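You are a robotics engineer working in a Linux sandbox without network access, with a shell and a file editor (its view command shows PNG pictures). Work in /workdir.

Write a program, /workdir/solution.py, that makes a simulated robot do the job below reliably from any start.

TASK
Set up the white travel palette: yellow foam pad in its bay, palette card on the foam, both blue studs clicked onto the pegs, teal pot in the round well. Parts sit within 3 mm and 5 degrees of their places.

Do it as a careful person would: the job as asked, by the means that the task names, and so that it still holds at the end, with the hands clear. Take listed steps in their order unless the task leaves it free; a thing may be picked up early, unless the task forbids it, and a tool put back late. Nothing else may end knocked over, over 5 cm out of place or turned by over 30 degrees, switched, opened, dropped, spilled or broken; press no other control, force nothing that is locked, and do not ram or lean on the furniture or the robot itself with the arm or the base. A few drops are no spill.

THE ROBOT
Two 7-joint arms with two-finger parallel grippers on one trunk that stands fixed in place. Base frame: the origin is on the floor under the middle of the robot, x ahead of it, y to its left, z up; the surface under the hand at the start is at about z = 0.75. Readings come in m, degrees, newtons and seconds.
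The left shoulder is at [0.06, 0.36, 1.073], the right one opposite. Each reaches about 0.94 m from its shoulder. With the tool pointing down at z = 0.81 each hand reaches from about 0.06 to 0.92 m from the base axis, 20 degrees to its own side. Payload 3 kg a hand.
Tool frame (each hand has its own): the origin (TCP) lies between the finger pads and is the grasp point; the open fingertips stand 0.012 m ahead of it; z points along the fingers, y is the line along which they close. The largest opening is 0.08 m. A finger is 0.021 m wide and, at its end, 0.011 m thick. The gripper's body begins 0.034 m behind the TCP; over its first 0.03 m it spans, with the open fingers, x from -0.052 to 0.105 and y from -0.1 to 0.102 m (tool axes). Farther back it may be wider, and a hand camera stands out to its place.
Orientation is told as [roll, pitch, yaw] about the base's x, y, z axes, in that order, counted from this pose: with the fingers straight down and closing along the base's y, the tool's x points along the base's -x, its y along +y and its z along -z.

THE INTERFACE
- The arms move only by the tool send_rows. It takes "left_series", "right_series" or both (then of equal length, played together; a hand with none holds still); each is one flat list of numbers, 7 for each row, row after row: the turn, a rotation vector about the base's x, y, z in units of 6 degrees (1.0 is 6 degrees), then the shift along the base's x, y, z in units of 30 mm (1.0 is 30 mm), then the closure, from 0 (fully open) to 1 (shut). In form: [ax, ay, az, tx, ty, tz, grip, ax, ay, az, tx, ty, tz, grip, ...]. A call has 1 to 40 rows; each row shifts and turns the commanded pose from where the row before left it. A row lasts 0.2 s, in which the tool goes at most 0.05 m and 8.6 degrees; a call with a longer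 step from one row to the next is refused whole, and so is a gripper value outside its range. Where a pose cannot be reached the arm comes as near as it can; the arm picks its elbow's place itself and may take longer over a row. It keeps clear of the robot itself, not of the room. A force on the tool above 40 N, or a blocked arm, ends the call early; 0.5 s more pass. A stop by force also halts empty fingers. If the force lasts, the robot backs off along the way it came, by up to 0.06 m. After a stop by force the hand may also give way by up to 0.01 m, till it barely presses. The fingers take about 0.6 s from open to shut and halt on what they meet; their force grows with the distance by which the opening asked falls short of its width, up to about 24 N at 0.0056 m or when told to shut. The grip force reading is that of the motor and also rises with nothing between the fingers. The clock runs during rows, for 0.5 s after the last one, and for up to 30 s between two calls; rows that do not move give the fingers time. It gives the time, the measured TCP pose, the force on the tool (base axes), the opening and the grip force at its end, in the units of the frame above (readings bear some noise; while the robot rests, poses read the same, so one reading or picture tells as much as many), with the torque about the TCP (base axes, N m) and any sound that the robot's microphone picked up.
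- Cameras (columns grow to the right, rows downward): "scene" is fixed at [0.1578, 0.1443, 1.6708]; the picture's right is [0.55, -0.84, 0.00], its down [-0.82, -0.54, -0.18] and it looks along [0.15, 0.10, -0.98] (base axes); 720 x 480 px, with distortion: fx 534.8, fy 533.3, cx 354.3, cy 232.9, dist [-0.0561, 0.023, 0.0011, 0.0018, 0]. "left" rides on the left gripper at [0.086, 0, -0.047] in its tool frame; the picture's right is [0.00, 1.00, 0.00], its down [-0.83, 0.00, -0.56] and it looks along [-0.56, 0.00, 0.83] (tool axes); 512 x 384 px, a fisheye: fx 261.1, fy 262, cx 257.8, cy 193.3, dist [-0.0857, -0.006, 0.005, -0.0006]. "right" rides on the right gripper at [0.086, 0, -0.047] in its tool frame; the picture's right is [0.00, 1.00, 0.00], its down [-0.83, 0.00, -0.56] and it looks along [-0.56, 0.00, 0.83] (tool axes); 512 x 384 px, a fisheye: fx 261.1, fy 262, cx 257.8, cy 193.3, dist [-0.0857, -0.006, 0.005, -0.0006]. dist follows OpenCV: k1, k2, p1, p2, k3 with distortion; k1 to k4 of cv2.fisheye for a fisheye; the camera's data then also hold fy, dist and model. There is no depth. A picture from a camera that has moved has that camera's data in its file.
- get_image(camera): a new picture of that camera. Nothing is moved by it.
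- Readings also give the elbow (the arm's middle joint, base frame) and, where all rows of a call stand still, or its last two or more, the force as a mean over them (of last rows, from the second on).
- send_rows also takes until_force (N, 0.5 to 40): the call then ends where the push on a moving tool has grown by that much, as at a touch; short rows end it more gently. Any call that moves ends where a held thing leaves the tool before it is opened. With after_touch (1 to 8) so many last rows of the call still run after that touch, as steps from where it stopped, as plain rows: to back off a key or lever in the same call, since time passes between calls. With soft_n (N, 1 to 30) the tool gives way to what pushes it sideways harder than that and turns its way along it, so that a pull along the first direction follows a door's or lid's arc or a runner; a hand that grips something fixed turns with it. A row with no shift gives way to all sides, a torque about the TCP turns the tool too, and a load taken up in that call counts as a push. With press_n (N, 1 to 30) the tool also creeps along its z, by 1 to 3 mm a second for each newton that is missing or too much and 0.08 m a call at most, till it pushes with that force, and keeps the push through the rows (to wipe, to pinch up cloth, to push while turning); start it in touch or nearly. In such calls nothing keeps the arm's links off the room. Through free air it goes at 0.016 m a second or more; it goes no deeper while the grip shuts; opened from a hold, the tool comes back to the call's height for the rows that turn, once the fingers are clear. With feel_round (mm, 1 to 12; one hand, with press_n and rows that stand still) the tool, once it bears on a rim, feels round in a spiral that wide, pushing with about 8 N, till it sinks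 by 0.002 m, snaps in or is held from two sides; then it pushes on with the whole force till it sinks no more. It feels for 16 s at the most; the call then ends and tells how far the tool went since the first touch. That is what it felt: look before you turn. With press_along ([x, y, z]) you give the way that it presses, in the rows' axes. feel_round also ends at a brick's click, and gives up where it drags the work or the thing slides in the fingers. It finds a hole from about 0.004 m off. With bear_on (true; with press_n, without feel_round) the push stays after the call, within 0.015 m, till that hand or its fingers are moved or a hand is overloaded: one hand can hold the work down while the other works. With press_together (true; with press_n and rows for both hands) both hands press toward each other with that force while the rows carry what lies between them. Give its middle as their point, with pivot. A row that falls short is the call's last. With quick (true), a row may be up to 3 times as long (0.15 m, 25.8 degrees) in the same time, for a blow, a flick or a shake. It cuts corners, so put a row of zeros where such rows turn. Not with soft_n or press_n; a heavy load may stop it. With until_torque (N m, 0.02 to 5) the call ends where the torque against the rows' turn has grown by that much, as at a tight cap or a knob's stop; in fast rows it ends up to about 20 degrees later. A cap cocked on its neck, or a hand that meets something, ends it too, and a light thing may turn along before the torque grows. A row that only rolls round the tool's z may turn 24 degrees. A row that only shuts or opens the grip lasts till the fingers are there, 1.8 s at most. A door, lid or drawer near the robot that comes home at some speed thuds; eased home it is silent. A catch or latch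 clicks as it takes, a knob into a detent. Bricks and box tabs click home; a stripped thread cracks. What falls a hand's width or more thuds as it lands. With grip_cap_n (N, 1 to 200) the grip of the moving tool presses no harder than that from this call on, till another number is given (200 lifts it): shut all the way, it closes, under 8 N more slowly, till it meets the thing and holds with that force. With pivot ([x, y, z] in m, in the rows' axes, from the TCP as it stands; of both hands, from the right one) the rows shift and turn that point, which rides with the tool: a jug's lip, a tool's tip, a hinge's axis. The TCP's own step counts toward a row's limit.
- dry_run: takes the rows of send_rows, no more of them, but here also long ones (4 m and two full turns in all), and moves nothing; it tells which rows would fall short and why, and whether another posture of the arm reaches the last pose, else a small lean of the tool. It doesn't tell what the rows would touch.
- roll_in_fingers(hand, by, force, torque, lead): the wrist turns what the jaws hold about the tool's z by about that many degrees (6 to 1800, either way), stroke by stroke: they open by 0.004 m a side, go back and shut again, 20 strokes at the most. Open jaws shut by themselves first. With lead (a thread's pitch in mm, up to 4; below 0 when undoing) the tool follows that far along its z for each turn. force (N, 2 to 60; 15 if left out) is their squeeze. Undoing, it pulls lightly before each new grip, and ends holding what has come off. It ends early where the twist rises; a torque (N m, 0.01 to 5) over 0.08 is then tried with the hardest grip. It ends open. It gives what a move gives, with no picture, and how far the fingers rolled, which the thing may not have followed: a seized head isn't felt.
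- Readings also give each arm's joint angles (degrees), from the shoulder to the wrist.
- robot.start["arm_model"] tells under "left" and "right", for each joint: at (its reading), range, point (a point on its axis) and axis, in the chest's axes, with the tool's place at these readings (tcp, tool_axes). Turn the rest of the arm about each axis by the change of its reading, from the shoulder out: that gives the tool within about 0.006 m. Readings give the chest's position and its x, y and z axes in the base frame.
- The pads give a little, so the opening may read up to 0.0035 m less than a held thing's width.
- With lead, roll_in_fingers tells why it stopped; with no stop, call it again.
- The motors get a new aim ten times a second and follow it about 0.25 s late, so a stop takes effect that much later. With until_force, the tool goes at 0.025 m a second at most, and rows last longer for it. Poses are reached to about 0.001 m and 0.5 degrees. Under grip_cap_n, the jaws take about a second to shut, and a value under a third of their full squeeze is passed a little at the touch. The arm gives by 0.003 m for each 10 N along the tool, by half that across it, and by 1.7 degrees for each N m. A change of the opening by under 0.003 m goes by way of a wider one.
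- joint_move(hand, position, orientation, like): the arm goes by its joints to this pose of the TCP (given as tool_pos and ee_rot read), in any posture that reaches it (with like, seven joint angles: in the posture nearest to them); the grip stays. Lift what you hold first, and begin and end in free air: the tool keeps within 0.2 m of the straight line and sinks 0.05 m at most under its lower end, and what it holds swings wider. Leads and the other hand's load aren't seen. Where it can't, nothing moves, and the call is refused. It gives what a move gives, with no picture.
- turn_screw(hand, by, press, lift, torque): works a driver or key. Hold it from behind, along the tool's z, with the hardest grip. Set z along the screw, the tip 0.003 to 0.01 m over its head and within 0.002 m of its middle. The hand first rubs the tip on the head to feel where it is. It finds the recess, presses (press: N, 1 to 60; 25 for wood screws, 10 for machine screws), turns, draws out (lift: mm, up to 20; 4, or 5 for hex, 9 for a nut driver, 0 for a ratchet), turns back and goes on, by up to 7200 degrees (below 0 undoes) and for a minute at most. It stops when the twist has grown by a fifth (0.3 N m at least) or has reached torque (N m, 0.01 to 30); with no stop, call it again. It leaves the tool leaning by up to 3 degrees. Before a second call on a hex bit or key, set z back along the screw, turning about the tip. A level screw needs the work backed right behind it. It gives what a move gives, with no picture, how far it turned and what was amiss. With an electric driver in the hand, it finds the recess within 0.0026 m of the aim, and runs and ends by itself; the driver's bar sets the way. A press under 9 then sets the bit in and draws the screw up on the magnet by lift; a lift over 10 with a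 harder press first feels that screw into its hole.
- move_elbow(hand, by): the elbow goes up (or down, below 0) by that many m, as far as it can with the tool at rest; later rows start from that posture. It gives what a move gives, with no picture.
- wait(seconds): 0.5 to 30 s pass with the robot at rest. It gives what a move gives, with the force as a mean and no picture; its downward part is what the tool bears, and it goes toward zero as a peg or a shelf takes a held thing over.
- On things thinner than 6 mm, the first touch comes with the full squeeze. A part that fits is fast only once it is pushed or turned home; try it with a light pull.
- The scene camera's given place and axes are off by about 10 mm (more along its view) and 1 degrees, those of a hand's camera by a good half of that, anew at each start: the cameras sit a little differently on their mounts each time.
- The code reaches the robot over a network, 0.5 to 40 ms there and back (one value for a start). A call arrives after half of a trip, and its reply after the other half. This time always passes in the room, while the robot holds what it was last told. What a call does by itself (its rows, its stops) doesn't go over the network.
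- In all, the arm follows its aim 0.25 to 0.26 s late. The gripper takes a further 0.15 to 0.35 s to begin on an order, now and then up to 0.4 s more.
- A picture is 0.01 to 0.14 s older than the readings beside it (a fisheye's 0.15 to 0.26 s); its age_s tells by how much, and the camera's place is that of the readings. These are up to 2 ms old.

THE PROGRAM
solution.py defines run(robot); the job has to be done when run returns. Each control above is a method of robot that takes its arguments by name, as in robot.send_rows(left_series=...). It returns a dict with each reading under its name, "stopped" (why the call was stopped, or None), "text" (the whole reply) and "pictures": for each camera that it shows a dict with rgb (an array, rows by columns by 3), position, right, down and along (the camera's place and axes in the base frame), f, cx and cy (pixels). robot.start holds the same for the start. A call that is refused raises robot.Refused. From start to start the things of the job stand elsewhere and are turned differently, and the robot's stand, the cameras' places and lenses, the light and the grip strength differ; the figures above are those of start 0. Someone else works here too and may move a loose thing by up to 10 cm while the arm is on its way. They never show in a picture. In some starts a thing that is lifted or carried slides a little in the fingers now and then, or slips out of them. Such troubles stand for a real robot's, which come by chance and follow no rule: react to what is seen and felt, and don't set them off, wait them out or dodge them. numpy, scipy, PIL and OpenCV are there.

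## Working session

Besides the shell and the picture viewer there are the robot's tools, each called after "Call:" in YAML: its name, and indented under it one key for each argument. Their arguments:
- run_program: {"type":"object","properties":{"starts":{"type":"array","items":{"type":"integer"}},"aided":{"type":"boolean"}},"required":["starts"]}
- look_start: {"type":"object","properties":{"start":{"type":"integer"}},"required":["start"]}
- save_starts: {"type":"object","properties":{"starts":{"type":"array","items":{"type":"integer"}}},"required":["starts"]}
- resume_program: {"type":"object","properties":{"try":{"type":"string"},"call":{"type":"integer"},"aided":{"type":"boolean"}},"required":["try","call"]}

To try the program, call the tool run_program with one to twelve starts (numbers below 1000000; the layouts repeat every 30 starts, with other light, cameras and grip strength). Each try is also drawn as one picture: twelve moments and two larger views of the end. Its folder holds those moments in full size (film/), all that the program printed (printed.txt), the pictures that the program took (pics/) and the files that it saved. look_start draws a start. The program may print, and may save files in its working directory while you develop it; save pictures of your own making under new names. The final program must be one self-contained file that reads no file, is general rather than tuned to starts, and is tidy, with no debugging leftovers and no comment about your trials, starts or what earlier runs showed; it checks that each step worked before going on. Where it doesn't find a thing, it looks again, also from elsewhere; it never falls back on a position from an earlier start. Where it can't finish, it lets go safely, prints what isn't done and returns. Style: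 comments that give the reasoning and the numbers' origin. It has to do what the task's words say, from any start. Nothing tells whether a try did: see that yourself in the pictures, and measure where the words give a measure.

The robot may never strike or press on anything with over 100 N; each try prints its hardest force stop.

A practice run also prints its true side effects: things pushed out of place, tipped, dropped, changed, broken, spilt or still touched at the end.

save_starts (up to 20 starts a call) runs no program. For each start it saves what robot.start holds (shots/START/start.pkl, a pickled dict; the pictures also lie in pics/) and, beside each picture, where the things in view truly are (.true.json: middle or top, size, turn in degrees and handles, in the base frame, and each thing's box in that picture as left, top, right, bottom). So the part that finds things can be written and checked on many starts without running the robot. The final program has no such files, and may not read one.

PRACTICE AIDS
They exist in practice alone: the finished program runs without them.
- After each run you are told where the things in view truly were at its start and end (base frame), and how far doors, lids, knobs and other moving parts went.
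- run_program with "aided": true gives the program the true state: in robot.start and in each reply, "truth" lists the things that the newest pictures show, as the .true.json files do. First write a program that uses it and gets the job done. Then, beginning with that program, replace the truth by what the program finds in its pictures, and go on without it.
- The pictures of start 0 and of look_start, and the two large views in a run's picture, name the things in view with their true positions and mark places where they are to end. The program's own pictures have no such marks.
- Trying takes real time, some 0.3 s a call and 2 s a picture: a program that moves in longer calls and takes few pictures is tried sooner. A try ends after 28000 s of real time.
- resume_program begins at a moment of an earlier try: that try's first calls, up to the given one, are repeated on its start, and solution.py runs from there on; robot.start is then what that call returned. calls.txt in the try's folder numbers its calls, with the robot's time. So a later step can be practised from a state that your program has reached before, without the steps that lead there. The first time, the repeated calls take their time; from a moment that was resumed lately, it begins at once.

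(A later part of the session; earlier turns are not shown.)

```bash
cd /workdir && cat src/20_sight.py
```

```text
# ---------------------------------------------------------------- shapes

def oblong(length, width, count=14):
    """Points round a rectangle, and their outward normals."""
    points, normals = [], []
    for n, across, reach in (((0, 1), length, width), ((0, -1), length, width),
                             ((1, 0), width, length), ((-1, 0), width, length)):
        steps = np.linspace(-0.44, 0.44, round(count * np.sqrt(across / width)))
        points += [(n[0] * reach / 2 + n[1] * s * across, n[1] * reach / 2 + n[0] * s * across, 0) for s in steps]
        normals += [(*n, 0)] * len(steps)
    return np.array(points, float), np.array(normals, float)


def circle(diameter, count=40):
    normals = np.array([along(a) for a in np.arange(count) * 360 / count])
    return normals * diameter / 2, normals


def lattice(length, width, spacing):
    """Points that cover a rectangle out to its edges."""
    x, y = np.meshgrid(*(np.linspace(-s / 2, s / 2, int(np.ceil(s / spacing)) + 1) for s in (length, width)))
    return np.c_[x.ravel(), y.ravel(), 0 * x.ravel()]


def crossing(eye, points, height):
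    """Where the rays from the eye to the points reach that height: x, y and the share of the way."""
    share = (height - eye[2]) / np.minimum(points[..., 2] - eye[2], -1e-6)
    return (*(eye[k] + share * (points[..., k] - eye[k]) for k in (0, 1)), share)


class Kind:
    """An upright box or cylinder of one colour; its frame lies in the middle of its underside."""

    def __init__(self, name, colour, length, width, height, is_round=False):
        self.name, self.colour, self.is_round = name, colour, is_round
        self.length, self.width, self.height = length * MM, width * MM, height * MM
        self.outline = circle(self.width) if is_round else oblong(self.length, self.width)

    def covers(self, x, y, margin=0.0):
        if self.is_round:
            return np.hypot(x, y) < self.width / 2 + margin
        return (abs(x) < self.length / 2 + margin) & (abs(y) < self.width / 2 + margin)

    def top(self, x, y, margin):
        """Its height as an obstacle."""
        return np.where(self.covers(x, y, margin), self.height, -np.inf)

    def hides(self, eye, points):
        """Whether it lies between the eye and the points."""
        hidden = False
        for height in np.linspace(self.height, 0, 4 if self.is_round else 1):
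            x, y, share = crossing(eye, points, height)
            hidden = hidden | ((share < 1) & self.covers(x, y, 3 * MM))
        return hidden

    def edges(self, eye):
        """Colours that end at an edge, its points, its normals and, unless it is level, its
        direction, as seen from `eye`. Under the lamp a box's sides look as dark as the
        bench, so it ends at its top."""
        points, normals = self.outline
        yield (self.colour,), points + UP * self.height, normals


class Palette(Kind):
    def top(self, x, y, margin):
        top = super().top(x, y, margin)
        top = np.where(BAY.covers(x - BAY_X, y, -margin), BAY_FLOOR, top)
        top = np.where(WELL.covers(x - WELL_X, y, -margin), WELL_FLOOR, top)
        return np.where(np.min([np.hypot(x - u, y) for u in PEG_X], axis=0) < 3 * MM + margin, PEG_TOP, top)


class Backdrop(Kind):
    def hides(self, eye, points):
        """The palette as it hides the card's edges: white on white has none, whether the card
        lies before or behind it. Over the foam in the bay they show, short of the dark gap round it."""
        x, y, _ = crossing(eye, points, self.height)
        white = self.covers(x, y, 2 * MM) | self.covers(*crossing(eye, points, 0)[:2], 2 * MM)
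        return white & ~BAY.covers(x - BAY_X, y, -2.5 * MM)


class Well(Kind):
    def edges(self, eye):
        """A hole: the light side of its edge is the outer one."""
        points, normals = self.outline
        yield ("white",), points, -normals


class Foam(Kind):
    def edges(self, eye):
        """Under the lamp its side may look light or dark, so a side in view counts only from close
        by, in the hand's shadow, where it is yellow down to its foot. Glare may turn the top white."""
        points, normals = self.outline
        far = np.sum((eye - points) * normals, axis=1) < 0.015 * eye[2]
        yield ("yellow", "white"), points[far] + UP * self.height, normals[far]
        if eye[2] < 0.11:
            yield ("yellow",), points[~far] + UP * MM, normals[~far]    # the edge is rounded by 1 mm


class Card(Kind):
    def edges(self, eye):
        """In glare the foam is hardly darker than a card that lies on it, but still yellower."""
        points, normals = self.outline
        yield ("white", "not yellow"), points + UP * self.height, normals


class Cup(Kind):
    """A cylinder with an opening in one end, in any attitude."""

    def __init__(self, name, colours, width, height, inset, bore, open_end):
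        super().__init__(name, colours[0], width, width, height, True)
        self.colours, self.inset, self.bore, self.open_end = colours, inset * MM, bore * MM, open_end

    def edges(self, eye):
        """Its outline: the rims where just one of their two faces is in view, and the wall
        between them. Rounded rims make it look smaller by the inset."""
        points, normals = circle(self.width - 2 * self.inset)
        eye = eye - UP * self.height / 2
        wall = np.sum((eye - points) * normals, axis=1) > 0
        for end in (-1, 1):
            edge = wall != (end * eye[2] > self.height / 2)
            rim = points + UP * (self.height + end * (self.height - self.inset)) / 2
            yield self.colours, rim[edge], normals[edge] + end * UP
        heights = np.linspace(0, self.height, int(self.height * np.sin(np.radians(slope(unit(eye)))) / 0.002))[1:-1]
        for flank in np.flatnonzero(wall != np.roll(wall, 1)):
            yield self.colours, points[flank] + np.outer(heights, UP), normals[flank] + 0 * heights[:, None], UP
        if self.open_end * unit(eye - self.open_end * UP * self.height / 2)[2] > 0.15:
            points, normals = circle(self.bore, int(self.bore / MM) + 10)
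            yield ("light", "dark"), points + UP * self.height * (self.open_end > 0), -normals


class Pot(Kind):
    def edges(self, eye):
        """While it stands, its glossy wall mirrors the bench, and only the lip shows clean edges."""
        points, normals = self.outline
        far = normals @ unit(eye) < 0.1
        yield ("teal",), points[far] + UP * self.height, normals[far]
        yield ("white",), points - 2.6 * MM * normals + UP * self.height, -normals


class Rest(Kind):
    """The wooden pad rest: two rails 8 mm wide, 72 mm apart, and a bar between them."""

    def covers(self, x, y, margin=0.0):
        rail = abs(abs(y) - 36 * MM) < 4 * MM + margin
        return super().covers(x, y, margin) & (rail | (abs(x) < 8 * MM + margin))

    def edges(self, eye):
        points, normals = oblong(self.length, 8 * MM, 4)
        for side in (-1, 1):
            rail = points + [0, side * 36 * MM, self.height]
            far = np.sum((eye - rail) * normals, axis=1) < 0
            yield ("wood",), rail[far], normals[far]


class Lid(Kind):
    def top(self, x, y, margin):
        """A tray with a 3 mm floor and wall; its faint colour places it only to about 2 mm."""
        margin += 2 * MM
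        return np.where(self.covers(x, y, -3 * MM - margin), 3 * MM, super().top(x, y, margin))


# Sizes in mm, measured in calibrated close views; the palette's heights also by touch.
PALETTE = Palette("palette", "white", 204, 74, 14.5)
BACKDROP = Backdrop("palette", "white", 204, 74, 14.5)
BAY = Kind("bay", "white", 118, 57.4, 0)
WELL = Well("well", "white", 34.6, 34.6, 0, True)
FOAM = Foam("foam pad", "yellow", 115, 55, 6)
CARD = Card("card", "white", 114, 54, 0.6)
STUD = Cup("stud", ("blue",), 24, 14, inset=0.55, bore=6.6, open_end=-1)
POT = Pot("pot", "teal", 32, 32, 30, True)
TUMBLED_POT = Cup("pot", ("teal", "dark"), 32, 30, inset=0.5, bore=26.8, open_end=1)
REST = Rest("pad rest", "wood", 124, 80, 14)
LID = Lid("lid", "olive", 308, 212, 12)
MAT = Kind("cutting mat", "green", 270, 200, 3)

# In the palette's frame, whose x points toward the well; SEATS tells where each part's underside belongs.
BAY_X, WELL_X, PEG_X = -22.3 * MM, 78.7 * MM, (-86.8 * MM, 42.2 * MM)
BAY_FLOOR, WELL_FLOOR, PEG_TOP = 8 * MM, 6 * MM, 23 * MM
SEATS = {
    "foam pad in its bay": (FOAM, (BAY_X, 0, BAY_FLOOR)),
    "card on the foam": (CARD, (BAY_X, 0, BAY_FLOOR + FOAM.height)),
    "stud on the outer peg": (STUD, (PEG_X[0], 0, 15 * MM)),
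    "stud on the inner peg": (STUD, (PEG_X[1], 0, 15 * MM)),
    "pot in the well": (POT, (WELL_X, 0, WELL_FLOOR)),
}


class Thing:
    """A kind at a pose, or without a kind, a bare pose. `match` is the share of its outline that
    the pictures bore out; `evidence` also grows with how much of it was in sight."""

    def __init__(self, kind, p, R=np.eye(3), match=0.0):
        self.kind, self.p, self.R = kind, np.array(p, float), R
        self.match, self.evidence = match, 0.0

    def at(self, points):
        return np.asarray(points) @ self.R.T + self.p

    def local(self, points):
        return (points - self.p) @ self.R

    def moved(self, change):
        """Shifted (m) and turned (radians) in its own frame."""
        return Thing(self.kind, self.at(change[:3]), self.R @ Rot.from_rotvec(change[3:6]).as_matrix())

    def upside_down(self):
        return self.moved([0, 0, self.kind.height, np.pi, 0, 0])

    def inside(self, frame):
        """The same thing, given in another thing's frame."""
        return Thing(self.kind, frame.local(self.p), frame.R.T @ self.R, self.match)

    def carried_by(self, frame):
        """The reverse of `inside`."""
        return Thing(self.kind, frame.at(self.p), frame.R @ self.R, self.match)

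    def top(self, points, margin=0.0):
        """The height of its top over or under the points; -inf beside it."""
        if self.kind.is_round and self.tilt > 25:           # tumbled: the drum that encloses it
            reach = np.hypot(self.kind.width, self.kind.height) / 2
            rise = (self.kind.height * abs(self.R[2, 2]) + self.kind.width * np.hypot(*self.R[2, :2])) / 2
            over = np.linalg.norm((points - self.middle) * FLAT, axis=-1) < reach + margin
            return np.where(over, self.middle[2] + rise, -np.inf)
        local = self.local(points)
        rise = (self.kind.height - local[..., 2]) / max(self.R[2, 2], 0.3)
        x, y, _ = np.moveaxis(local + rise[..., None] * self.R[2], -1, 0)
        return points[..., 2] + rise + self.kind.top(x, y, margin) - self.kind.height

    def hides(self, eye, points):
        return self.kind.hides(self.local(eye), self.local(points))

    @property
    def tilt(self):
        return np.degrees(np.arccos(np.clip(self.R[2, 2], -1, 1)))

    @property
    def middle(self):
        return self.at(UP * self.kind.height / 2)


# ---------------------------------------------------------------- pictures

class Eye:
    """The hand camera: its lens, and its mount in the tool frame."""

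    def __init__(self, robot, arm):
        self.robot, self.arm = robot, arm
        picture = robot.start["pictures"]["left"]
        self.focal = np.array([picture["f"], picture["fy"]])
        self.centre = np.array([picture["cx"], picture["cy"]])
        self.lens = np.r_[picture["dist"][::-1], 1.0]
        axes = Rot.from_matrix(np.array([picture[k] for k in ("right", "down", "along")]).T).as_matrix()
        self.mount = Thing(None, (picture["position"] - arm.p) @ arm.R, arm.R.T @ axes)
        self.cast = np.zeros(2)     # log green/red and green/blue of the bare bench

    def look(self):
        return View(self, self.robot.get_image(camera="left")["pictures"]["left"]["rgb"])

    def balance(self, views, bare):
        """Take the colour cast from points on the bench."""
        pixels = [view.project(bare) for view in views]
        r, g, b = np.log(np.vstack([sample(view.rgb, px[None])[0, view.shows(bare, px)]
                                    for view, px in zip(views, pixels)]) + 8).T
        self.cast = np.median([g - r, g - b], axis=1)


class View:
    """A picture with the tool pose that it was taken from."""

    def __init__(self, eye, rgb):
        self.eye, self.rgb = eye, rgb.astype(np.float32)
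        self.tool, self.opening = Thing(None, eye.arm.p, eye.arm.R), eye.arm.width
        self.load = eye.arm.held and eye.arm.held.carried_by(self.tool)
        self.layers, self.grids = {}, {}

    @property
    def place(self):
        return self.tool.at(self.eye.mount.p)

    def project(self, points, mount=None):
        c = (mount or self.eye.mount).local(self.tool.local(points))
        r = np.hypot(c[..., 0], c[..., 1]) + 1e-12
        angle = np.minimum(np.arctan2(r, c[..., 2]), 1.5)
        bent = angle * np.polyval(self.eye.lens, angle ** 2)
        return c[..., :2] * (bent / r)[..., None] * self.eye.focal + self.eye.centre

    def shows(self, points, pixels):
        """Whether points lie in the lens's circle and are not behind the fingers or their load."""
        off_axis = np.linalg.norm((pixels - self.eye.centre) / self.eye.focal, axis=-1)
        ray = self.tool.local(points) - self.eye.mount.p
        share = (self.eye.mount.p[0] - FINGER / 2) / np.maximum(-ray[..., 0], 1e-6)
        _, y, z = np.moveaxis(self.eye.mount.p + share[..., None] * ray, -1, 0)
        between = (abs(y) < self.opening / 2 - 0.5 * MM) & (z > -20 * MM)
        shown = (off_axis < 0.95) & (pixels[..., 1] > 4) & ((share > 1) | (z > TIP + 2 * MM) | between)
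        return shown & ~self.load.hides(self.place, points) if self.load else shown

    def grid(self, height):
        """The pixels of the grid's cells at that height, and which of them are well in view."""
        if height not in self.grids:
            points = GRID + height * UP
            pixels = self.project(points)
            self.grids[height] = pixels, self.shows(points, pixels) & (unit(self.place - points)[..., 2] > 0.45)
        return self.grids[height]

    def layer(self, colour):
        """How surely each pixel has that colour."""
        if colour not in self.layers:
            logs = np.log(cv2.GaussianBlur(self.rgb, (0, 0), 2 if colour in ("olive", "bare") else 0.8) + 8)
            self.layers[colour] = np.float32(colour_share(colour, *logs.transpose(2, 0, 1), self.eye.cast))
        return self.layers[colour]


def ramp(x, zero, one):
    return np.clip((x - zero) / (one - zero), 0, 1)


def colour_share(colour, r, g, b, cast):
    """Colours from the logarithms of the channels, whose differences hold in shadow too.

    Measured (green, yellow) against the bench: stud (0.8, -0.33), pot (0.75, 0),
    cutting mat (0.57, 0.14), lid (0.08, 0), wood (-0.06, 0.21), foam (0, 0.65)."""
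    green, yellow = g - r - cast[0], g - b - cast[1]
    if colour == "white":
        return np.minimum(np.minimum(r, g), b) / 0.8
    if colour in ("light", "dark"):
        return g / (0.8 if colour == "light" else -0.8)
    if colour == "yellow":
        # Glare clips the foam, which undoes the cast; this mix is blind to warm light and wood.
        return ramp(g - b + 1.5 * np.minimum(g - r, 0), 0.08, 0.3) * ramp(g - r, 0.25, 0.12)
    if colour == "not yellow":
        return (b - g) / 0.25
    if colour == "blue":
        return ramp(green, 0.08, 0.35) * ramp(-yellow - 0.15 * green, 0, 0.08)
    if colour == "teal":
        return ramp(green, 0.1, 0.35) * ramp(abs(yellow + 0.05 * green) - 0.12 * green, 0.05, 0)
    if colour == "wood":
        return ramp(yellow, 0.05, 0.15) * ramp(yellow + 2 * green, 0.4, 0.25)
    if colour == "bare":
        return ramp(abs(yellow + 1.5 * green), 0.12, 0.06) * ramp(yellow, 0.15, 0.07)
    if colour == "olive":
        return ramp(yellow + 1.5 * green, 0.03, 0.1) * ramp(np.hypot(green, yellow), 0.3, 0.2)
    return ramp(green, 0.2, 0.35) * ramp(yellow, -0.1, 0)


def sample(image, pixels):
    maps = np.float32(pixels).reshape(len(pixels), -1, 2)
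    values = cv2.remap(image, maps, None, cv2.INTER_LINEAR, borderMode=cv2.BORDER_REPLICATE)
    return values.reshape(pixels.shape[:-1] + image.shape[2:])


def find_edges(thing, view, reach, others):
    """Search `reach` pixels to either side of the thing's outline for the step in its colour.

    Gives the outline's points, the pixels found for them, the outward directions there, and
    how many points were in sight."""
    found, in_sight = [], 0
    spacing = max(reach / 12, 0.25)
    offsets = np.arange(-reach - 12 * spacing, reach + 12.1 * spacing, spacing)
    for colours, points, normals, *course in thing.kind.edges(thing.local(view.place)):
        if len(points) == 0:
            continue
        pixels, ahead, beyond = (view.project(thing.at(points + 1e-4 * step))
                                 for step in (0, course[0] if course else np.cross(UP, normals), normals))
        tangent = unit(ahead - pixels)
        outward = tangent[:, ::-1] * [1, -1]
        zoom = np.sum(outward * (beyond - pixels), axis=1)[:, None] / 1e-4
        outward *= np.sign(zoom)
        searched = thing.at(points[:, None] + normals[:, None] * (offsets / (abs(zoom) + 1))[..., None])
        free = np.ones(searched.shape[:2], bool)
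        for other in others:
            free &= ~other.hides(view.place, searched)
        lines = (pixels[:, None, None] + outward[:, None, None] * offsets[:, None, None]
                 + tangent[:, None, None] * [[-1], [0], [1]])
        profiles = np.array([sample(view.layer(c), lines).mean(axis=2) for c in colours[:1 if reach > 6 else 2]])
        span = 6 if reach <= 3 else 3
        strength = fall = np.max(np.roll(profiles, span, axis=2) - np.roll(profiles, -span, axis=2), axis=0)
        if reach <= 3:
            # At the last, the raw channels place the edge: blur leaves their steepest point where it is.
            rise = gaussian_filter1d(sample(view.rgb, lines).mean(axis=2), 3, axis=1, order=1)
            strength = np.linalg.norm(rise, axis=2) * ramp(fall, 0.1, 0.25)
        best = 12 + np.argmax((strength * free * np.exp(-0.2 * (offsets / reach) ** 2))[:, 12:-12], axis=1)
        seen = view.shows(thing.at(points), pixels) & free[:, len(offsets) // 2]
        good = seen & (fall[np.arange(len(best)), best] > 0.25) & (abs(offsets[best]) < reach - spacing / 2)
        burnt_out = sample(view.rgb, lines[:, 6:-6, 1]).min(axis=(1, 2)) > 225
        in_sight += np.sum(good | (seen & ~burnt_out))
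        found.append((points[good], (pixels + outward * offsets[best, None])[good], outward[good]))
    return (*map(np.concatenate, zip(*found)), in_sight)


def fit(thing, views, freedom, reaches=(20, 12, 6, 3, 3), others=(), mount_freedom=(0,) * 6):
    """Move the thing till its outline lies on the edges in all the views.

    A freedom is the likely size of a change (3 shifts in mm, 3 turns in degrees, in the
    thing's own frame); 0 holds that one fixed. `others` are things that may hide it.
    The camera's mount can be fitted along with it."""
    eye = views[0].eye
    to_si = np.repeat([MM, np.radians(1)], 3)
    scale = np.r_[freedom * to_si, mount_freedom * to_si, 0.4]  # last: pixels by which edges bloom
    free = np.flatnonzero(scale)
    start, mount, x = thing, eye.mount, np.zeros(len(free))

    def unpack(x):
        change = np.zeros(13)
        change[free] = x * scale[free]
        return start.moved(change), mount.moved(change[6:]), change[12]

    def misses(x):
        thing, mount, bloom = unpack(x)
        return np.concatenate([np.sum((view.project(thing.at(points), mount) - pixels) * outward, axis=1) + bloom
                               for view, (points, pixels, outward, _) in zip(views, edges)])

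    for reach in reaches:
        edges = [find_edges(thing, view, reach, others) for view in views]
        for noise in reach * np.array([0.8, 0.4, 0.2, 0.15]):
            # Gauss-Newton, with Cauchy weights against the edges of other things.
            miss = misses(x)
            slopes = np.array([misses(x + step) - miss for step in np.eye(len(x)) * 1e-4]) * 1e4
            weighted = slopes / (noise ** 2 + miss ** 2)
            x = x - np.linalg.solve(weighted @ slopes.T + np.eye(len(x)), weighted @ miss + x)
        thing, eye.mount, _ = unpack(x)
    # A thing that is mostly out of sight does not count as seen.
    hits, in_sight = np.sum(abs(misses(x)) < 1.2), sum(e[3] for e in edges)
    thing.match = hits / max(in_sight, 0.6 * len(thing.kind.outline[0]))
    thing.evidence = hits - (in_sight - hits) / 3
    return thing


def fit_tumbled(guess, views, others):
    """Fit a round part whatever way it lies, from a first guess at each of 13 directions of its
    axis. The outline is the same either way up, so its opening has to tell the ends apart."""
    kind = TUMBLED_POT if guess.kind is POT else guess.kind
    attitudes = [turn(along(yaw), tilt) for tilt, span in ((0, 1), (45, 360), (90, 180)) for yaw in range(0, span, 45)]
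    guesses = [Thing(kind, guess.middle - R[:, 2] * kind.height / 2, R) for R in attitudes]
    fits = [fit(t, views, (8, 8, 8, 25, 25, 0), (16, 8, 4, 3), others) for t in guesses]
    fits += [fit(t.upside_down(), views, (2, 2, 2, 5, 5, 0), (4, 3), others) for t in fits]
    best = max(fits, key=lambda t: t.evidence)
    return Thing(guess.kind, best.p, best.R, best.match)


# All that the arm can reach, from above.
CELL = 2.5 * MM
GRID = np.stack(np.meshgrid(np.arange(0.1, 1.2, CELL), np.arange(-0.4, 0.9, CELL), 0.0, indexing="ij"), -1)[:, :, 0]


def cell_of(points):
    """The index of the points' cells in the grid."""
    index = np.clip(np.round((points - GRID[0, 0])[..., :2] / CELL), 0, np.array(GRID.shape[:2]) - 1)
    return tuple(np.moveaxis(index.astype(int), -1, 0))


def grown(mask, distance):
    """A mask of the grid, widened all round by that distance, or shrunk if that is negative."""
    size = 2 * round(abs(distance) / CELL) + 1
    disc = cv2.getStructuringElement(cv2.MORPH_ELLIPSE, (size, size))
    return (cv2.dilate if distance > 0 else cv2.erode)(np.uint8(mask), disc) > 0


def plan(views, colour, height):
    """The colour's share in each cell of the grid at that height; NaN where fewer than two
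    views show it. The median over the views removes glare and what stands at another height.
    Glare may bleach the foam in most views, so for yellow the best one counts; there, the
    cream card reaches 0.2."""
    stack = []
    for view in views:
        pixels, seen = view.grid(height)
        share = sample(view.layer(colour), pixels)
        if colour == "white":
            # Exposure varies, so white means much lighter than the bench within 6 cm.
            lit = np.where(seen, cv2.blur(share, (3, 3)), np.float32(99))
            share = ramp(share - cv2.morphologyEx(lit, cv2.MORPH_OPEN, np.ones((49, 49))), 0.3, 0.8)
        stack.append(np.where(seen, share, np.nan))
    count = np.sum(~np.isnan(stack), axis=0)
    median = np.take_along_axis(np.sort(stack, axis=0), np.where(count > 2, count // 2, 0)[None], 0)[0]
    share = ramp(np.fmax.reduce(stack), 0.3, 0.7) if colour == "yellow" else median
    return np.where(count >= min(2, len(views)), share, np.nan)


def candidates(kind, shares, bench):
    """Poses, best first, at which the kind's footprint has its colour and the surround has not."""
    stride, surround = (2, 0.03) if kind.width > 0.1 else (1, 0.012)
    shares, cell = np.float32(np.nan_to_num(shares - 0.5))[::stride, ::stride], CELL * stride
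    reach = np.ceil((np.hypot(kind.length, kind.width) / 2 + 1.5 * surround) / cell)
    x, y = np.mgrid[-reach:reach + 1, -reach:reach + 1] * cell
    best, best_yaw = np.zeros_like(shares), np.zeros_like(shares)
    for yaw in [0] if kind.is_round else np.arange(0, 180, 0.8 / kind.length):
        c, s, _ = along(yaw)
        inside = kind.covers(c * x + s * y, c * y - s * x)
        ring = kind.covers(c * x + s * y, c * y - s * x, surround) & ~inside
        score = cv2.filter2D(shares, -1, np.float32(inside / inside.sum() - ring / ring.sum()))
        best_yaw[score > best] = yaw
        best = np.maximum(best, score)
    things = []
    while len(things) < 4 and best.max() > 0.28:
        peak = np.unravel_index(best.argmax(), best.shape)
        things.append(Thing(kind, GRID[::stride, ::stride][peak] + bench * UP, turn(UP, best_yaw[peak]), best[peak]))
        cv2.circle(best, (int(peak[1]), int(peak[0])), int(0.7 * kind.width / cell), 0, -1)
    return things
```

```bash
cd /workdir && cat src/30_bench.py
```

```text
# ---------------------------------------------------------------- the bench

class Stuck(Exception):
    """The job cannot go on."""


class Lost(Exception):
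    """A thing is not where it was thought to be, on the bench or in the fingers."""


# Freedoms for the fit: likely errors of a first guess, as three shifts (mm) and three turns.
LYING = (15, 15, 10, 15, 12, 15)        # a sheet may lean on anything
STANDING = (8, 8, 6, 12, 12, 0)
ON_BENCH = (15, 15, 0, 0, 0, 10)
FREEDOM = {FOAM: LYING, CARD: LYING, STUD: STANDING, POT: STANDING, REST: ON_BENCH, LID: ON_BENCH}
HALF_TURN = np.array([0, 0, 0, 0, 0, np.pi])
WHOLE = len(PALETTE.outline[0])         # the evidence for a palette whose whole outline shows
MOUNT = (8, 8, 12, 1, 1, 1)             # how far the camera may sit from its given place
# Clutter may pass for two sides of a sheet, 0.6 of its outline. The fine edges of the pot and the rest,
# and the lid's faint ones, show only in part, but clutter hardly has their colours.
LEAST_MATCH = {FOAM: 0.65, CARD: 0.7, STUD: 0.6, POT: 0.42, REST: 0.5, LID: 0.35}


def sure(thing):
    """A tumbled pot shows mostly its wall, whose reflections break up the outline."""
    return thing.match >= (0.3 if thing.kind is POT and thing.tilt > 25 else LEAST_MATCH[thing.kind])


class Bench:
    """Finds the things on the bench, and keeps what is known of them."""

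    def __init__(self, arm, eye):
        self.arm, self.eye = arm, eye
        self.level = BENCH
        self.palette = None
        self.things = []                # all but the palette and what is seated in it
        self.seated = []                # names of the seats that are filled
        self.bare = self.hull = None    # masks of the grid: the bare bench, and all of its top
        self.span = None                # least and greatest x and y at which things were seen to lie
        self.relief = 0 * GRID[..., 2]  # heights of the models on the cutting mat

    def views(self, wishes, slant=23.0):
        """A picture for each (target, yaw counted from the arm's bearing, distance)."""
        arm, views = self.arm, []
        arm.reset_elbow()
        for target, yaw, distance in wishes:
            pose = viewpoint(target, bearing(target - SHOULDER) + yaw, distance, slant)
            before = arm.aim_p, arm.aim_R
            if pose and not arm.travel(*pose) and arm.stopped:
                arm.travel(*before)     # something is in the way
            elif pose:
                views.append(self.eye.look())
        if not views:
            raise Lost("no view is in reach")
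        return views

    def in_turn(self, wishes):
        """Begin at the end that needs less turning of the wrist."""
        now = twist(self.arm.p, self.arm.R)
        return wishes if abs(wishes[0][1] - now) < abs(wishes[-1][1] - now) else wishes[::-1]

    def likeness(self, place, yaw, around, within):
        """The thing most like the palette that a view of that place shows near `around`, or None.
        For so wide a view the wrist stands as high as the wall shelf, so it keeps well short of
        where that would be if the bench stood right before the robot."""
        try:
            views = self.views([(np.array([min(place[0], 0.66), place[1], self.level]), yaw, 0.33)])
        except Lost:
            return None
        shares = np.fmax(*(plan(views, colour, self.level + PALETTE.height) for colour in ("white", "yellow")))
        # Its height is left free, as the camera's mount may not be known yet.
        fits = [fit(guess, views, (15, 15, 15, 0, 0, 8)) for guess in candidates(PALETTE, shares, self.level)]
        fits = [t for t in fits if abs(t.p[2] - self.level) < 0.03 and np.linalg.norm((t.p - around) * FLAT) < within]
        return max((t for t in fits if t.evidence > 0.4 * WHOLE), key=lambda t: t.evidence, default=None)

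    def find_palette(self, last=None):
        """Look over the bench from one place after another, or from all sides round where the
        palette last was. Seen aslant, white drawer fronts have its shape too, so a likeness
        counts only if a second view, aimed right at it, agrees. The search goes on till that
        shows more than three sides; if a sheet lies across the palette, the best has to do."""
        if last is None:
            wishes = product((0, -90), ((0.55, 0.2), (0.4, 0.25), (0.66, 0.1), (0.55, 0.5), (0.5, -0.1)))
            region = SHOULDER, 0.78     # as far as the upright hand reaches
        else:
            wishes = product((0, -90, -170), [last])
            region = last, 0.16         # a shove is 10 cm at most
        best = None
        for yaw, place in wishes:
            found = self.likeness(place, yaw, *region)
            found = found and self.likeness(found.p, yaw - 20, found.p, 0.04)
            if found and (best is None or found.evidence > best.evidence):
                best = found
            if best and best.evidence > 0.77 * WHOLE:
                break
        if best is None:
            raise Stuck("the palette is not to be seen")
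        return Thing(PALETTE, best.p * FLAT + self.level * UP, best.R)

    def calibrate(self):
        """Fit the palette and the camera's mount together, then feel for the bench's height.

        The views differ in yaw, aim and distance; without that, errors of the mount would
        pass for a shifted or turned palette."""
        for _ in range(3):
            given = self.eye.mount
            guess = self.find_palette()
            close = self.views([(guess.at([u, 0, 0.01]), yaw, distance) for u, yaw, distance in
                                ((0.03, 70, 0.15), (-0.04, 0, 0.13), (0, -80, 0.19), (0.04, -170, 0.13))])
            self.palette = fit(guess, close, ON_BENCH, (24, 24, 12, 6, 3), mount_freedom=MOUNT)
            wide = self.overview(0.1)
            self.palette = fit(self.palette, close + wide, ON_BENCH, (6, 3, 3), mount_freedom=MOUNT)
            if self.palette.match > 0.85:
                break
            self.eye.mount = given      # it was moved between the views, or it is not the palette
        else:
            raise Stuck("the camera cannot be calibrated on the palette")
        self.eye.balance(close + wide, self.palette.at(oblong(0.26, 0.13, 40)[0]))
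        self.orient_palette(close)
        self.survey(wide, close)

        change = self.feel_bench()
        self.level += change
        for thing in self.things + [self.palette]:
            thing.p[2] += change
        self.palette = fit(self.palette, close + wide, ON_BENCH, (12, 6, 3, 3), mount_freedom=MOUNT)

    def feel_bench(self):
        """How far the bench is above its supposed height. Something may have been put on the
        chosen place meanwhile, so an unexpected reading is checked at other places."""
        heights = []
        for spot in islice(self.free_spots(STUD), 3):
            heights.append(self.feel(spot.p, self.easiest(spot)))
            if abs(heights[-1]) < 2 * MM:
                break
            self.bare &= spot.top(GRID, 0.04) < 0
        if not heights:
            raise Stuck("there is no bare place to feel the bench")
        return min(heights, key=abs)

    def orient_palette(self, views):
        """Its outline is the same either way round; the well's edge tells the ends apart."""
        def well_match(palette):
            well = Thing(WELL, palette.at([WELL_X, 0, PALETTE.height]))
            return fit(well, views, (0.5, 0.5, 0, 0, 0, 0), (3,)).match

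        self.palette = max(self.palette, self.palette.moved(HALF_TURN), key=well_match)

    def overview(self, ahead):
        """Three places along the bench, each seen from both sides, since the lamp's glare
        blinds one of the two."""
        targets = [self.palette.p + [ahead, y, 0] for y in (-0.18, 0.05, 0.28)]
        wishes = [(t, -170, 0.32) for t in targets] + [(t + [0.04, 0, 0], 0, 0.32) for t in targets[::-1]]
        return self.views(self.in_turn(wishes), slant=20)

    def survey(self, wide, close):
        """Find all the things anew: in the overview, or else in the close views of the palette."""
        self.bare = plan(wide, "bare", self.level + 0.01) > 0.4
        # The bench top is the hull of its largest bare patch; the floor is wood like the rest.
        patches = cv2.findContours(np.uint8(grown(self.bare, -5 * MM)), cv2.RETR_EXTERNAL, cv2.CHAIN_APPROX_SIMPLE)[0]
        hull = cv2.convexHull(max(patches, key=cv2.contourArea))
        self.hull = cv2.fillConvexPoly(np.zeros(self.bare.shape, np.uint8), hull, 1) > 0
        lids = [t for t in self.things if t.kind is LID]
        self.things = []
        # The work area reaches 0.28 m behind the palette, and a shove adds 0.1 m. Farther back
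        # there is pale clutter, and things tall enough for the arm to meet.
        in_reach = grown(self.hull, 0.05) & (radius(GRID) < 0.92) & (GRID[..., 0] < self.palette.p[0] + 0.38)
        for kind, count in ((FOAM, 1), (CARD, 1), (STUD, 2), (POT, 1)):
            sources = [(wide, 0.0, in_reach), (close, 7 * MM, self.palette.top(GRID, 0.06) > 0)]
            if kind is CARD and self.seated:    # dropped onto the foam, it shows well only from close by
                sources.reverse()
            for source in sources:
                self.find(kind, count, *source)
            if not self.known(FOAM) and kind is FOAM:
                self.find_bleached_foam(wide, in_reach)
        self.find(REST, 1, wide, 0.0, grown(self.hull, 5 * MM))
        lids += candidates(LID, self.shares(LID, wide, 0.0), self.level)
        lids = [fit(guess, wide, ON_BENCH, (16, 12, 8, 5), self.things) for guess in lids]
        self.things += sorted(filter(sure, lids), key=lambda t: t.match)[-1:]
        self.map_mat(wide)
        outlines = np.vstack([t.at(t.kind.outline[0]) for t in self.everything()])[:, :2]
        self.span = outlines.min(axis=0), outlines.max(axis=0)

    def find_bleached_foam(self, wide, region):
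        """In strong glare the foam is as white as the card in all of the overview. From close by,
        where the hand shades it, it is yellow again."""
        for sheet in candidates(CARD, np.where(region, self.shares(CARD, wide, 0.0), 0), self.level)[:2]:
            if not self.known(FOAM):
                self.find(FOAM, 1, self.close_views(sheet), 0.0, region)

    def shares(self, kind, views, base):
        """The plan of a kind's colour, for one that lies about `base` above the bench."""
        height = self.level + base + (POT.height if kind is POT else 0.01)
        shares = plan(views, kind.colour, height)
        if kind is CARD:
            # White tells nothing on the palette, except where it hides the foam in the bay.
            shares[self.palette.top(GRID, 4 * MM) > 0] = np.nan
            for foam in self.parts(FOAM, seated=True):
                bay = foam.top(GRID, -2 * MM) > 0
                shares[bay] = 1 - plan(views, FOAM.colour, foam.middle[2])[bay]
        if kind is REST:                # its rails are narrow, unlike the wood of floor and shelves
            shares[grown(grown(shares > 0.5, -18 * MM), 25 * MM)] = 0
        if kind in (CARD, REST, LID):
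            for sheet in self.parts(FOAM) + self.parts(CARD):
                shares[sheet.top(GRID, 3 * MM) > 0] = np.nan
        return shares

    def find(self, kind, count, views, base, region):
        """Add the best things of the kind that the views show in the region, till all are known."""
        if len(self.known(kind)) >= count:
            return
        found = []
        for guess in candidates(kind, np.where(region, self.shares(kind, views, base), 0), self.level):
            if kind is not REST:
                guess = self.rested(guess, [self.palette] + self.seated_parts())
            if kind in (FOAM, CARD):
                guess.p[2] = max(guess.p[2], self.level + 5 * MM)
            reaches = (20, 12, 6, 3, 3) if kind in (FOAM, CARD) or base else (8, 5, 3)
            found.append(self.locate(guess, views, reaches))
        if kind.is_round and sum(map(sure, found)) + len(self.known(kind)) < count:
            found = [t if sure(t) else fit_tumbled(t, views, self.screens(t)) for t in found]
        # Slid along its length till its end is out of sight, a card still matches well.
        for thing in sorted(filter(sure, found), key=lambda t: -t.evidence if kind is CARD else -t.match):
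            # Under glare the foam looks like the card, so nothing may be found twice.
            top = thing.at(UP * kind.height)
            twice = any(np.linalg.norm(t.at(UP * t.kind.height) - top) < (20 if t.kind is kind else 3) * MM
                        for t in self.known(kind) + self.parts(FOAM))
            if not twice and len(self.known(kind)) < count and -5 * MM < thing.middle[2] - self.level < 0.05:
                self.things.append(thing)

    def locate(self, guess, views, reaches=(20, 12, 6, 3, 3)):
        """Fit a loose thing. Of a card on the palette just two edges may show, too few to hold
        a free fit, so that is also tried as lying flat on the rim."""
        screens = self.screens(guess)
        fits = [fit(guess, views, FREEDOM[guess.kind], reaches, screens)]
        if guess.kind is CARD and self.palette.top(guess.p) > 0:
            flat = Thing(CARD, guess.p * FLAT + (self.level + PALETTE.height) * UP, turn(UP, bearing(guess.R[:, 0])))
            fits.append(fit(flat, views, (6, 6, 0, 0, 0, 4), (10, 6, 3, 3), screens))
        return max(fits, key=lambda t: t.evidence)

    def map_mat(self, views):
        """Whatever else is not green on the cutting mat is a model. Those on its front half
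        are up to 37 mm tall, those behind up to 72 mm."""
        green = plan(views, MAT.colour, self.level + 0.01)
        for mat in candidates(MAT, green, self.level)[:1]:
            models = (mat.top(GRID, -12 * MM) > 0) & ~(green > 0.3)
            for thing in self.things + [self.palette]:
                models &= thing.top(GRID, 8 * MM) < 0
            models = grown(grown(models, -5 * MM), 15 * MM)
            self.relief = models * np.where(GRID[..., 0] > mat.p[0], 75 * MM, 40 * MM)
            self.things.append(mat)

    def parts(self, kind, seated=False):
        return [t for t in (self.seated_parts() if seated else self.things) if t.kind is kind]

    def known(self, kind):
        return self.parts(kind) + self.parts(kind, seated=True)

    def screens(self, thing):
        """What may hide the thing's edges."""
        kinds = (FOAM, CARD, STUD, POT, REST, PALETTE) if thing.kind.is_round else (FOAM, CARD)
        things = self.things + [self.palette] + self.parts(STUD, seated=True)
        backdrop = [Thing(BACKDROP, self.palette.p, self.palette.R)] if thing.kind is CARD else []
        return [t for t in things if t.kind in kinds and t is not thing] + backdrop

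    def seat(self, name):
        """The part as it belongs in that seat."""
        return Thing(*SEATS[name]).carried_by(self.palette)

    def seated_parts(self):
        return [self.seat(name) for name in self.seated]

    def palette_stays(self, view):
        """Whether a view from close by still shows white within the palette's outline and darker
        bench outside it. That tells a shove of 1 cm, but it is no measurement."""
        points, normals = PALETTE.outline
        far = np.sum((self.palette.local(view.place) - points) * normals, axis=1) < 0
        inner = self.palette.at(points - 4 * MM * normals + UP * PALETTE.height)
        outer = self.palette.at(points + 7 * MM * normals + np.outer(far, UP * PALETTE.height))
        seen = True
        for ring in (inner, outer):
            seen &= view.shows(ring, view.project(ring))
            for stud in self.parts(STUD, seated=True):
                seen &= ~stud.hides(view.place, ring)
        step = sample(view.layer("white"), view.project(inner)) - sample(view.layer("white"), view.project(outer))
        sides = [seen & (normals @ along(yaw) > 0.5) for yaw in (0, 90, 180, 270)]
        return not any(np.sum(side & (step < 0.15)) > max(np.sum(side) / 3, 2) for side in sides)

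    def follow_palette(self):
        """Measure anew where the palette is; gives the views. Its long sides, 0.62 of the outline,
        still match after a shove along them, so less than 0.75 counts only after a search."""
        for least in (0.75, 0.55, 0.55):
            views = self.views(self.in_turn([(self.palette.at([u, 0, 0.01]), yaw, 0.16)
                                             for u, yaw in ((0.02, 50), (-0.02, -50), (0, -170))]))
            found = fit(self.palette, views, ON_BENCH, (12, 6, 3, 3), self.things + self.seated_parts())
            if found.match > least:
                self.palette = found
                return views
            old, self.palette = self.palette, self.find_palette(self.palette.p)
            if old.R[:, 0] @ self.palette.R[:, 0] < 0:      # a shove does not turn it half round
                self.palette = self.palette.moved(HALF_TURN)
        raise Stuck("the palette cannot be made out")

    def inspect(self):
        """Look where the palette is now and which parts are seated in it; gives the views."""
        views = self.follow_palette()
        popped, self.arm.popped = self.arm.popped, False
        yellow = np.mean(self.foam_shows(lattice(0.106, 0.046, 5 * MM), views))
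        # White on white, the seated card has no edges. But if it is 2.5 mm or 3 degrees off its
        # place, it bares the foam on a line drawn 2.5 mm inside its outline.
        covered = np.sum(self.foam_shows(oblong(CARD.length - 5 * MM, CARD.width - 5 * MM)[0], views)) < 3

        def filled(name):
            seat, was = self.seat(name), name in self.seated
            if seat.kind is FOAM:       # sunk in the bay, it shows less of its outline, but stays as it is
                return was or (yellow > 0.5 and self.sits(seat, views, 0.5) and self.is_home(seat))
            if seat.kind is CARD:
                return yellow < 0.3 if was else covered and bool(self.parts(FOAM, seated=True))
            if was and not popped:      # it only has to be there still, and others may now hide some of it
                return self.sits(seat, views, LEAST_MATCH[seat.kind] * 2 / 3)
            return self.sits(seat, views, LEAST_MATCH[seat.kind]) and self.is_home(seat)

        self.seated = list(filter(filled, SEATS))
        for part in self.seated_parts():
            self.things = [t for t in self.things if t.kind is not part.kind or np.linalg.norm(t.p - part.p) > 0.015]
        return views

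    def foam_shows(self, points, views):
        """Whether any of the views has yellow at these points, counted from the middle of the card's seat."""
        points = self.seat("card on the foam").at(points)
        return np.max([sample(view.layer("yellow"), view.project(points)) for view in views], axis=0) > 0.65

    def sits(self, seat, views, least):
        """Whether the part shows in that seat, with at least that match. The task allows 3 mm
        and 5 degrees; the pictures are good to 0.5 mm and 1 degree."""
        part = fit(seat, views, (3, 3, 2, 2, 2, 3) if seat.kind is FOAM else (2, 2, 2, 0, 0, 0), (6, 3, 3))
        error = part.inside(seat)
        in_place = np.linalg.norm(error.p * FLAT) < 2.5 * MM and abs(bearing(error.R[:, 0])) < 4 and error.p[2] < 4 * MM
        return in_place and part.match >= least

    def is_home(self, part):
        """Heights show poorly, so they are felt, to 0.5 mm. With an edge on the rim, the foam's
        middle stands 3.2 mm too high. A stud pops off at a pull of just 3 N, as when the fingers
        let go of it, and then stands 1 mm high; the touch is firm enough to click it on again."""
        force = {FOAM: 3, STUD: 8}.get(part.kind)
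        return not force or abs(self.feel(part.at(UP * part.kind.height), self.easiest(part), force)) < MM

    def feel(self, point, R, force=3):
        """Touch down with the fingertips at the point; how far above it they met something.
        They come from above the tallest loose thing, at 6 mm a second, as the bench is hard."""
        arm = self.arm
        arm.jaws(4 * MM)
        arm.travel(point * FLAT + (self.level + POT.height + TIP + 0.012) * UP, R)
        arm.touch(point + (TIP - 0.02) * UP - arm.p, force, step=1.2 * MM)
        height = arm.p[2] - TIP - point[2]
        arm.rise(0.04)
        arm.jaws(OPEN)
        return height

    def close_views(self, thing):
        return self.views(self.in_turn([(thing.middle, yaw, 0.15) for yaw in (50, -70, -180)]))

    def close_up(self, thing):
        """The thing as three close views show it now."""
        self.things.remove(thing)
        views = self.close_views(thing)
        screens, supports = self.screens(thing), self.everything()
        found = self.locate(thing, views)
        if thing.kind is STUD or (thing.kind is POT and (found.match < 0.6 or found.tilt > 25)):
            found = fit_tumbled(found if sure(found) else thing, views, screens)
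        if found.tilt < 40:
            # What it rests on gives its height and slope better than the pictures do, if they agree.
            resting = self.rested(found, supports)
            check = fit(resting, views, (3, 3, 2, 0, 0, 0 if thing.kind.is_round else 2), (6, 3, 3), screens)
            rise = check.inside(resting).p[2]
            if check.match > found.match - 0.08 and abs(rise) < 2.2 * MM:
                found = Thing(thing.kind, check.at(-rise * UP), check.R, check.match)
        if not sure(found):
            raise Lost
        self.things.append(found)
        return found

    def rested(self, thing, supports):
        """The thing at the same place, lying on the supports: on that face of their convex
        hull which is under its middle."""
        kind = thing.kind
        points = lattice(kind.length, kind.width, 1.5 * MM)
        points = points[kind.covers(points[:, 0], points[:, 1], 0.01 * MM)] @ thing.R.T
        points[:, 2] = self.top(thing.p + points, supports)
        faces = ConvexHull(np.vstack([points, -UP])).equations
        *normal, offset = min(faces[faces[:, 2] > 0.2], key=lambda face: -face[3] / face[2])
        tip = Rot.align_vectors([normal], [thing.R[:, 2]])[0].as_matrix()
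        return Thing(kind, thing.p * FLAT - offset / normal[2] * UP, tip @ thing.R, thing.match)

    def everything(self, but=None):
        return [t for t in self.things + [self.palette] + self.seated_parts() if t is not but]

    def top(self, points, things, margin=0.0):
        """The height of the bench, or of the things on it, at the points."""
        return np.maximum(np.max([t.top(points, margin) for t in things], axis=0), self.level)

    def clearance(self, points, but=None, margin=1.5 * MM):
        """How far the lowest of the points (last axis but one) is above all that is known."""
        top = np.maximum(self.top(points, self.everything(but), margin), self.level + self.relief[cell_of(points)])
        return np.min(points[..., 2] - top, axis=-1)

    def amid(self, points):
        """Whether the points lie within the span of the things, and so cannot be off the bench's edge."""
        return np.all((points[..., :2] > self.span[0]) & (points[..., :2] < self.span[1]))

    def easiest(self, spot):
        """Upright tool axes that close across the spot, the way round that suits the wrist."""
        middle = bearing(spot.p - SHOULDER) - 45
        return upright(middle + wrap(bearing(spot.R[:, 0]) - middle, 180))

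    def free_spots(self, kind):
        """Bare places in easy reach with room for such a part and the fingers beside it,
        the nearest to the palette first."""
        part = lattice(kind.length + 0.03, kind.width + 0.03, 4 * MM)
        hand = hand_points(kind.width + 0.024, kind.width)
        cells = GRID[::6, ::6][self.bare[::6, ::6]] + self.level * UP
        cells = cells[(radius(cells) > 0.34) & (radius(cells) < 0.765)]
        for cell in sorted(cells, key=lambda c: np.linalg.norm(c - self.palette.p)):
            for yaw in (90, 0, 60, 120, 30, 150):
                spot = Thing(kind, cell, turn(UP, yaw))
                room = np.vstack([spot.at(part), Thing(None, cell + TIP * UP, self.easiest(spot)).at(hand)])
                floor = room[room[:, 2] < self.level + MM]
                is_bare = np.mean(self.bare[cell_of(floor)]) > 0.97 and self.amid(floor)
                if is_bare and self.clearance(room, margin=4 * MM) > -0.1 * MM:
                    yield spot
                    break
```

```bash
cd /workdir && cat src/40_grip.py
```

```text
# ---------------------------------------------------------------- choosing a grip

def body_points():
    """The gripper's body in the tool frame: its face, the wall behind, the box on that wall,
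    and the camera's lowest edges. They lie close enough for a peg not to slip between them."""
    wall, box = turn([0, 1, 0], 90), lattice(0.024, 0.04, 8 * MM)
    camera = [(x * MM, y * MM, z * MM) for x, z in ((80, -58), (99, -46), (118, -70)) for y in range(-20, 21, 8)]
    return np.vstack([lattice(0.06, 0.204, 8.5 * MM) - 0.034 * UP,
                      lattice(0.016, 0.204, 8.5 * MM) @ wall - [0.03, 0, 0.05],
                      box - [0.04, 0, 0.04], box @ wall - [0.052, 0, 0.052], camera])


BODY = body_points()


def hand_points(opening, width):
    """The gripper's underside in the tool frame, with the fingers anywhere between the two gaps."""
    across = np.linspace(-FINGER / 2, FINGER / 2, 5)
    profile = [(y, TIP) for y in np.linspace(width / 2 + 1.5 * MM, opening / 2 + 11 * MM, 6)]
    profile += [(opening / 2 + y * MM, z * MM) for y, z in ((15, 2), (20, -8), (26, -20))]
    return np.vstack([[(x, side * y, z) for x in across for side in (-1, 1) for y, z in profile], BODY])


# The bite is how far the fingertips reach below a part's top: (wanted, least) in mm. The foam
# and the stud stand out past the tips, to enter the bay and to go home on the peg first; the
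# pot is held above the 8.5 mm that sink into the well.
BITE = {FOAM: (4.5, 2.5), CARD: (2.0, 0.45), STUD: (11.5, 6), POT: (16, 9)}
PAD = 17.5 * MM                         # the pads' length
# With the tips on the bench, the hand can pitch this far before its camera or its back touches.
PITCH = (-28, 44)


def pitch_of(up):
    """The hand's pitch, camera upward, at which this direction of the tool frame is vertical."""
    return np.degrees(np.arctan2(up[0], -up[2]))


def sheet_grips(thing):
    """Ways to pinch a sheet across its width: cost, TCP, tool axes, the direction in which the
    grip can be made shallower, its bite, and the most bite at which both edges are on the pads."""
    kind = thing.kind
    for frame in (thing.R, thing.R @ turn(UP, 180)):
        level_roll = -np.degrees(np.arctan2(frame[2, 1], frame[2, 2]))
        level_pitch = np.degrees(np.arcsin(frame[2, 0]))
        for roll, pitch in product({level_roll, *range(-15, 16, 3)}, {level_pitch, *range(-35, 36, 5)}):
            rolled = frame @ turn([1, 0, 0], roll)
            R = rolled @ turn([0, 1, 0], pitch) @ DOWN
            spread = kind.width * abs(np.sin(np.radians(roll)))     # between the two edges, along the pads
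            corner = FINGER / 2 * abs(np.sin(np.radians(pitch)))
            bite = BITE[kind][0] * MM
            p = thing.at(UP * kind.height) - rolled[:, 2] * (spread / 2 + bite - TIP * np.cos(np.radians(pitch)))
            most = PAD + corner - spread + (0.5 if kind is FOAM else -1.5) * MM
            for s in np.arange(-44, 45, 4) * MM if slope(R[:, 2]) < 37 else ():
                cost = abs(s) / 0.03 + abs(roll) / 5 + abs(pitch) / 8
                yield cost, p + s * frame[:, 0], R, rolled[:, 2], bite + corner, most


def cup_grips(thing):
    """The same for a round part, pinched across its axis. One that has tumbled is best taken
    with the hand pitched toward its axis, so that pitching back stands it up."""
    kind, axis = thing.kind, thing.R[:, 2]
    level = unit(np.cross(UP + [1e-6, 0, 0], axis))
    bite = BITE[kind][0] * MM
    # A part on its side touches the pads only along its middle, so the tips go deeper.
    beyond = bite - kind.height / 2 + 7 * MM * np.hypot(*axis[:2])
    for closing in (turn(axis, yaw) @ level for yaw in np.arange(0, 360, 7.5)):
        up = unit(UP - closing * closing[2])
        for pitch in range(PITCH[0], PITCH[1] + 1, 4) if abs(closing[2]) < 0.2 else ():
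            R = turn(closing, pitch) @ np.c_[np.cross(up, closing), closing, -up]
            aslant = pitch_of(axis @ R)
            cost = abs(aslant) / 8 + abs(aslant - np.clip(aslant, *PITCH)) / 4 + abs(closing[2]) * 5
            for s in (0, -3 * MM, 3 * MM, -5 * MM, 5 * MM):
                yield cost + abs(s) / 0.004, thing.middle + R @ [s, 0, beyond - TIP], R, up, bite, bite + MM


def choose_grip(bench, thing, failed):
    """The best way to pinch the thing: (tool pose, opening), or None.

    Square grips at the middle come first. Where the fingers have no room for that or the arm
    no reach, the grip may move along the part, pitch about the closing line, or roll. Last
    come grips with too little bite: they miss a sheet half sunk in the bay, but push it in."""
    kind = thing.kind
    best, best_cost = None, np.inf
    grips = cup_grips(thing) if kind.is_round else sheet_grips(thing)
    for base, p, R, up, bite, most in sorted(grips, key=lambda grip: grip[0]):
        if base >= best_cost:
            break
        for gap in (6 * MM, 3 * MM) if reachable(p, R, SWUNG) else ():
            opening = kind.width + 2 * gap
            hand = p + hand_points(opening, kind.width * (1 if kind.is_round else abs(R[:, 1] @ thing.R[:, 1]))) @ R.T
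            way_in = np.vstack([hand - back * R[:, 2] for back in (0, 0.006, 0.014, 0.025)])
            lift = max(-bench.clearance(way_in, but=thing), 0) / up[2]
            tool = Thing(None, p + lift * up, R)
            cost = (base + 3 * lift / bite + 8 * (bite - lift < BITE[kind][1] * MM) + 0.5 * (gap < 4 * MM)
                    + slope(R[:, 2]) / 40 + awkwardness(tool))
            for old in failed:          # a grip like one that failed is likely to fail too
                cost += 3 * ramp(np.linalg.norm(tool.p - old.p) / 0.012 + np.linalg.norm(R - old.R) / 0.3, 1.5, 0)
            if cost < best_cost and (3 if kind.is_round else -1.2) * MM < bite - lift < most:
                best, best_cost = (tool, opening), cost
    return best


def reaching(p, R):
    """R, leaned as far as it takes to reach p and 5 cm above it."""
    leans = [leaning(p, R, lean) for lean in (0, 10, 20, 30)]
    return next((R for R in leans if stretch(p - 0.05 * R[:, 2], R) < 0.68), leans[-1])


def choose_push(bench, thing):
    """How to push a leaning sheet off its prop: the tool pose behind its upper edge, as low as
    the tips can pass, and the stroke. That ends at the sheet's middle, which is past the prop.
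    None if the tips would pass over the edge."""
    slide = Thing(None, thing.p, turn(UP, bearing(thing.R[:, 2])))      # its x points downhill
    R = reaching(thing.p, bench.easiest(slide))
    face = thing.at(lattice(thing.kind.length, thing.kind.width, 0.05) + UP * thing.kind.height)
    back = 4 * MM - slide.local(face)[:, 0].min()
    stroke = (back + 2 * MM) * slide.R[:, 0]
    hand = (hand_points(0.02, 0.02) - TIP * UP) @ R.T
    swept = np.vstack([hand + share * stroke for share in np.linspace(0, 1, 9)])
    starts = [slide.at([-back - FINGER / 2, aside * MM, 0]) for aside in (0, 15, -15, 30, -30)]
    starts = [p + (0.7 * MM - bench.clearance(p + swept, thing)) * UP for p in starts]
    tips = min(starts, key=lambda p: round(p[2], 3))
    return (Thing(None, tips - TIP * R[:, 2], R), stroke) if face[:, 2].max() > tips[2] + MM else None


def choose_drag(bench, thing):
    """How to draw a sheet to where the fingers have room beside it: the tool pose that presses
    on it, and the stroke. The card follows only 0.6 of that, so the tips start at its trailing side."""
    kind = thing.kind
    level = Thing(kind, thing.p * FLAT + bench.level * UP, turn(UP, bearing(thing.R[:, 0])))
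    R = reaching(thing.p, bench.easiest(level.moved(HALF_TURN / 2)))
    face, hand = lattice(kind.length, kind.width, 5 * MM), hand_points(0.02, 0.02)[:, None]
    face_now = thing.at(face)[:, None]
    room = level.at(np.vstack([face, lattice(0.04, kind.width + 0.04, 4 * MM)]))[:, None]
    flat = thing.middle[2] - bench.level < kind.height / 2 + 2 * MM
    firm = grown(bench.bare & bench.hull, -5 * MM)

    def way(shift):
        start = np.clip(-shift @ thing.R, [-0.03, -0.012, 0], [0.03, 0.012, 0]) * flat
        press = Thing(None, thing.at(start + UP * kind.height) - TIP * R[:, 2], R)
        stroke = shift / (0.6 if kind is CARD else 0.9)
        in_the_way = np.mean([bench.clearance(face_now + share * shift, thing, 0) < -1.5 * MM
                              for share in np.linspace(0.1, 1, 7)])
        in_the_end = np.mean(bench.clearance(room + shift, thing) < -0.1 * MM)
        bumps = np.mean([bench.clearance(press.at(hand) + share * stroke, thing) < -5 * MM for share in (0, 0.5, 1)])
        safe = bench.amid(room[:, 0] + shift)
        able = (safe or firm[cell_of(thing.p + stroke)]) and reachable(press.p + stroke, R)
        # Drawn against the palette, the card slides under it and is pinned.
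        cost = 300 * (in_the_way + bumps) + 30 * in_the_end + 20 * (not safe) + 100 * (not able)
        return cost + np.linalg.norm(shift) / 0.1, press, stroke

    # What a sheet is propped on may come along, and that must stay within 5 cm of its place.
    distances = (0.015, 0.03, 0.05, 0.08) if flat else (0.015,)
    ways = (way(distance * along(yaw)) for distance in distances for yaw in range(0, 360, 15))
    return min(ways, key=lambda w: w[0])[1:]


def awkwardness(tool):
    """A cost for poses near the ends of the elbow's and the last joint's ranges."""
    reach = stretch(tool.p, tool.R)
    return abs(twist(tool.p, tool.R) + 45) / 400 + ramp(reach, 0.69, 0.706) + 3 * ramp(reach, 0.24, SWUNG)
```

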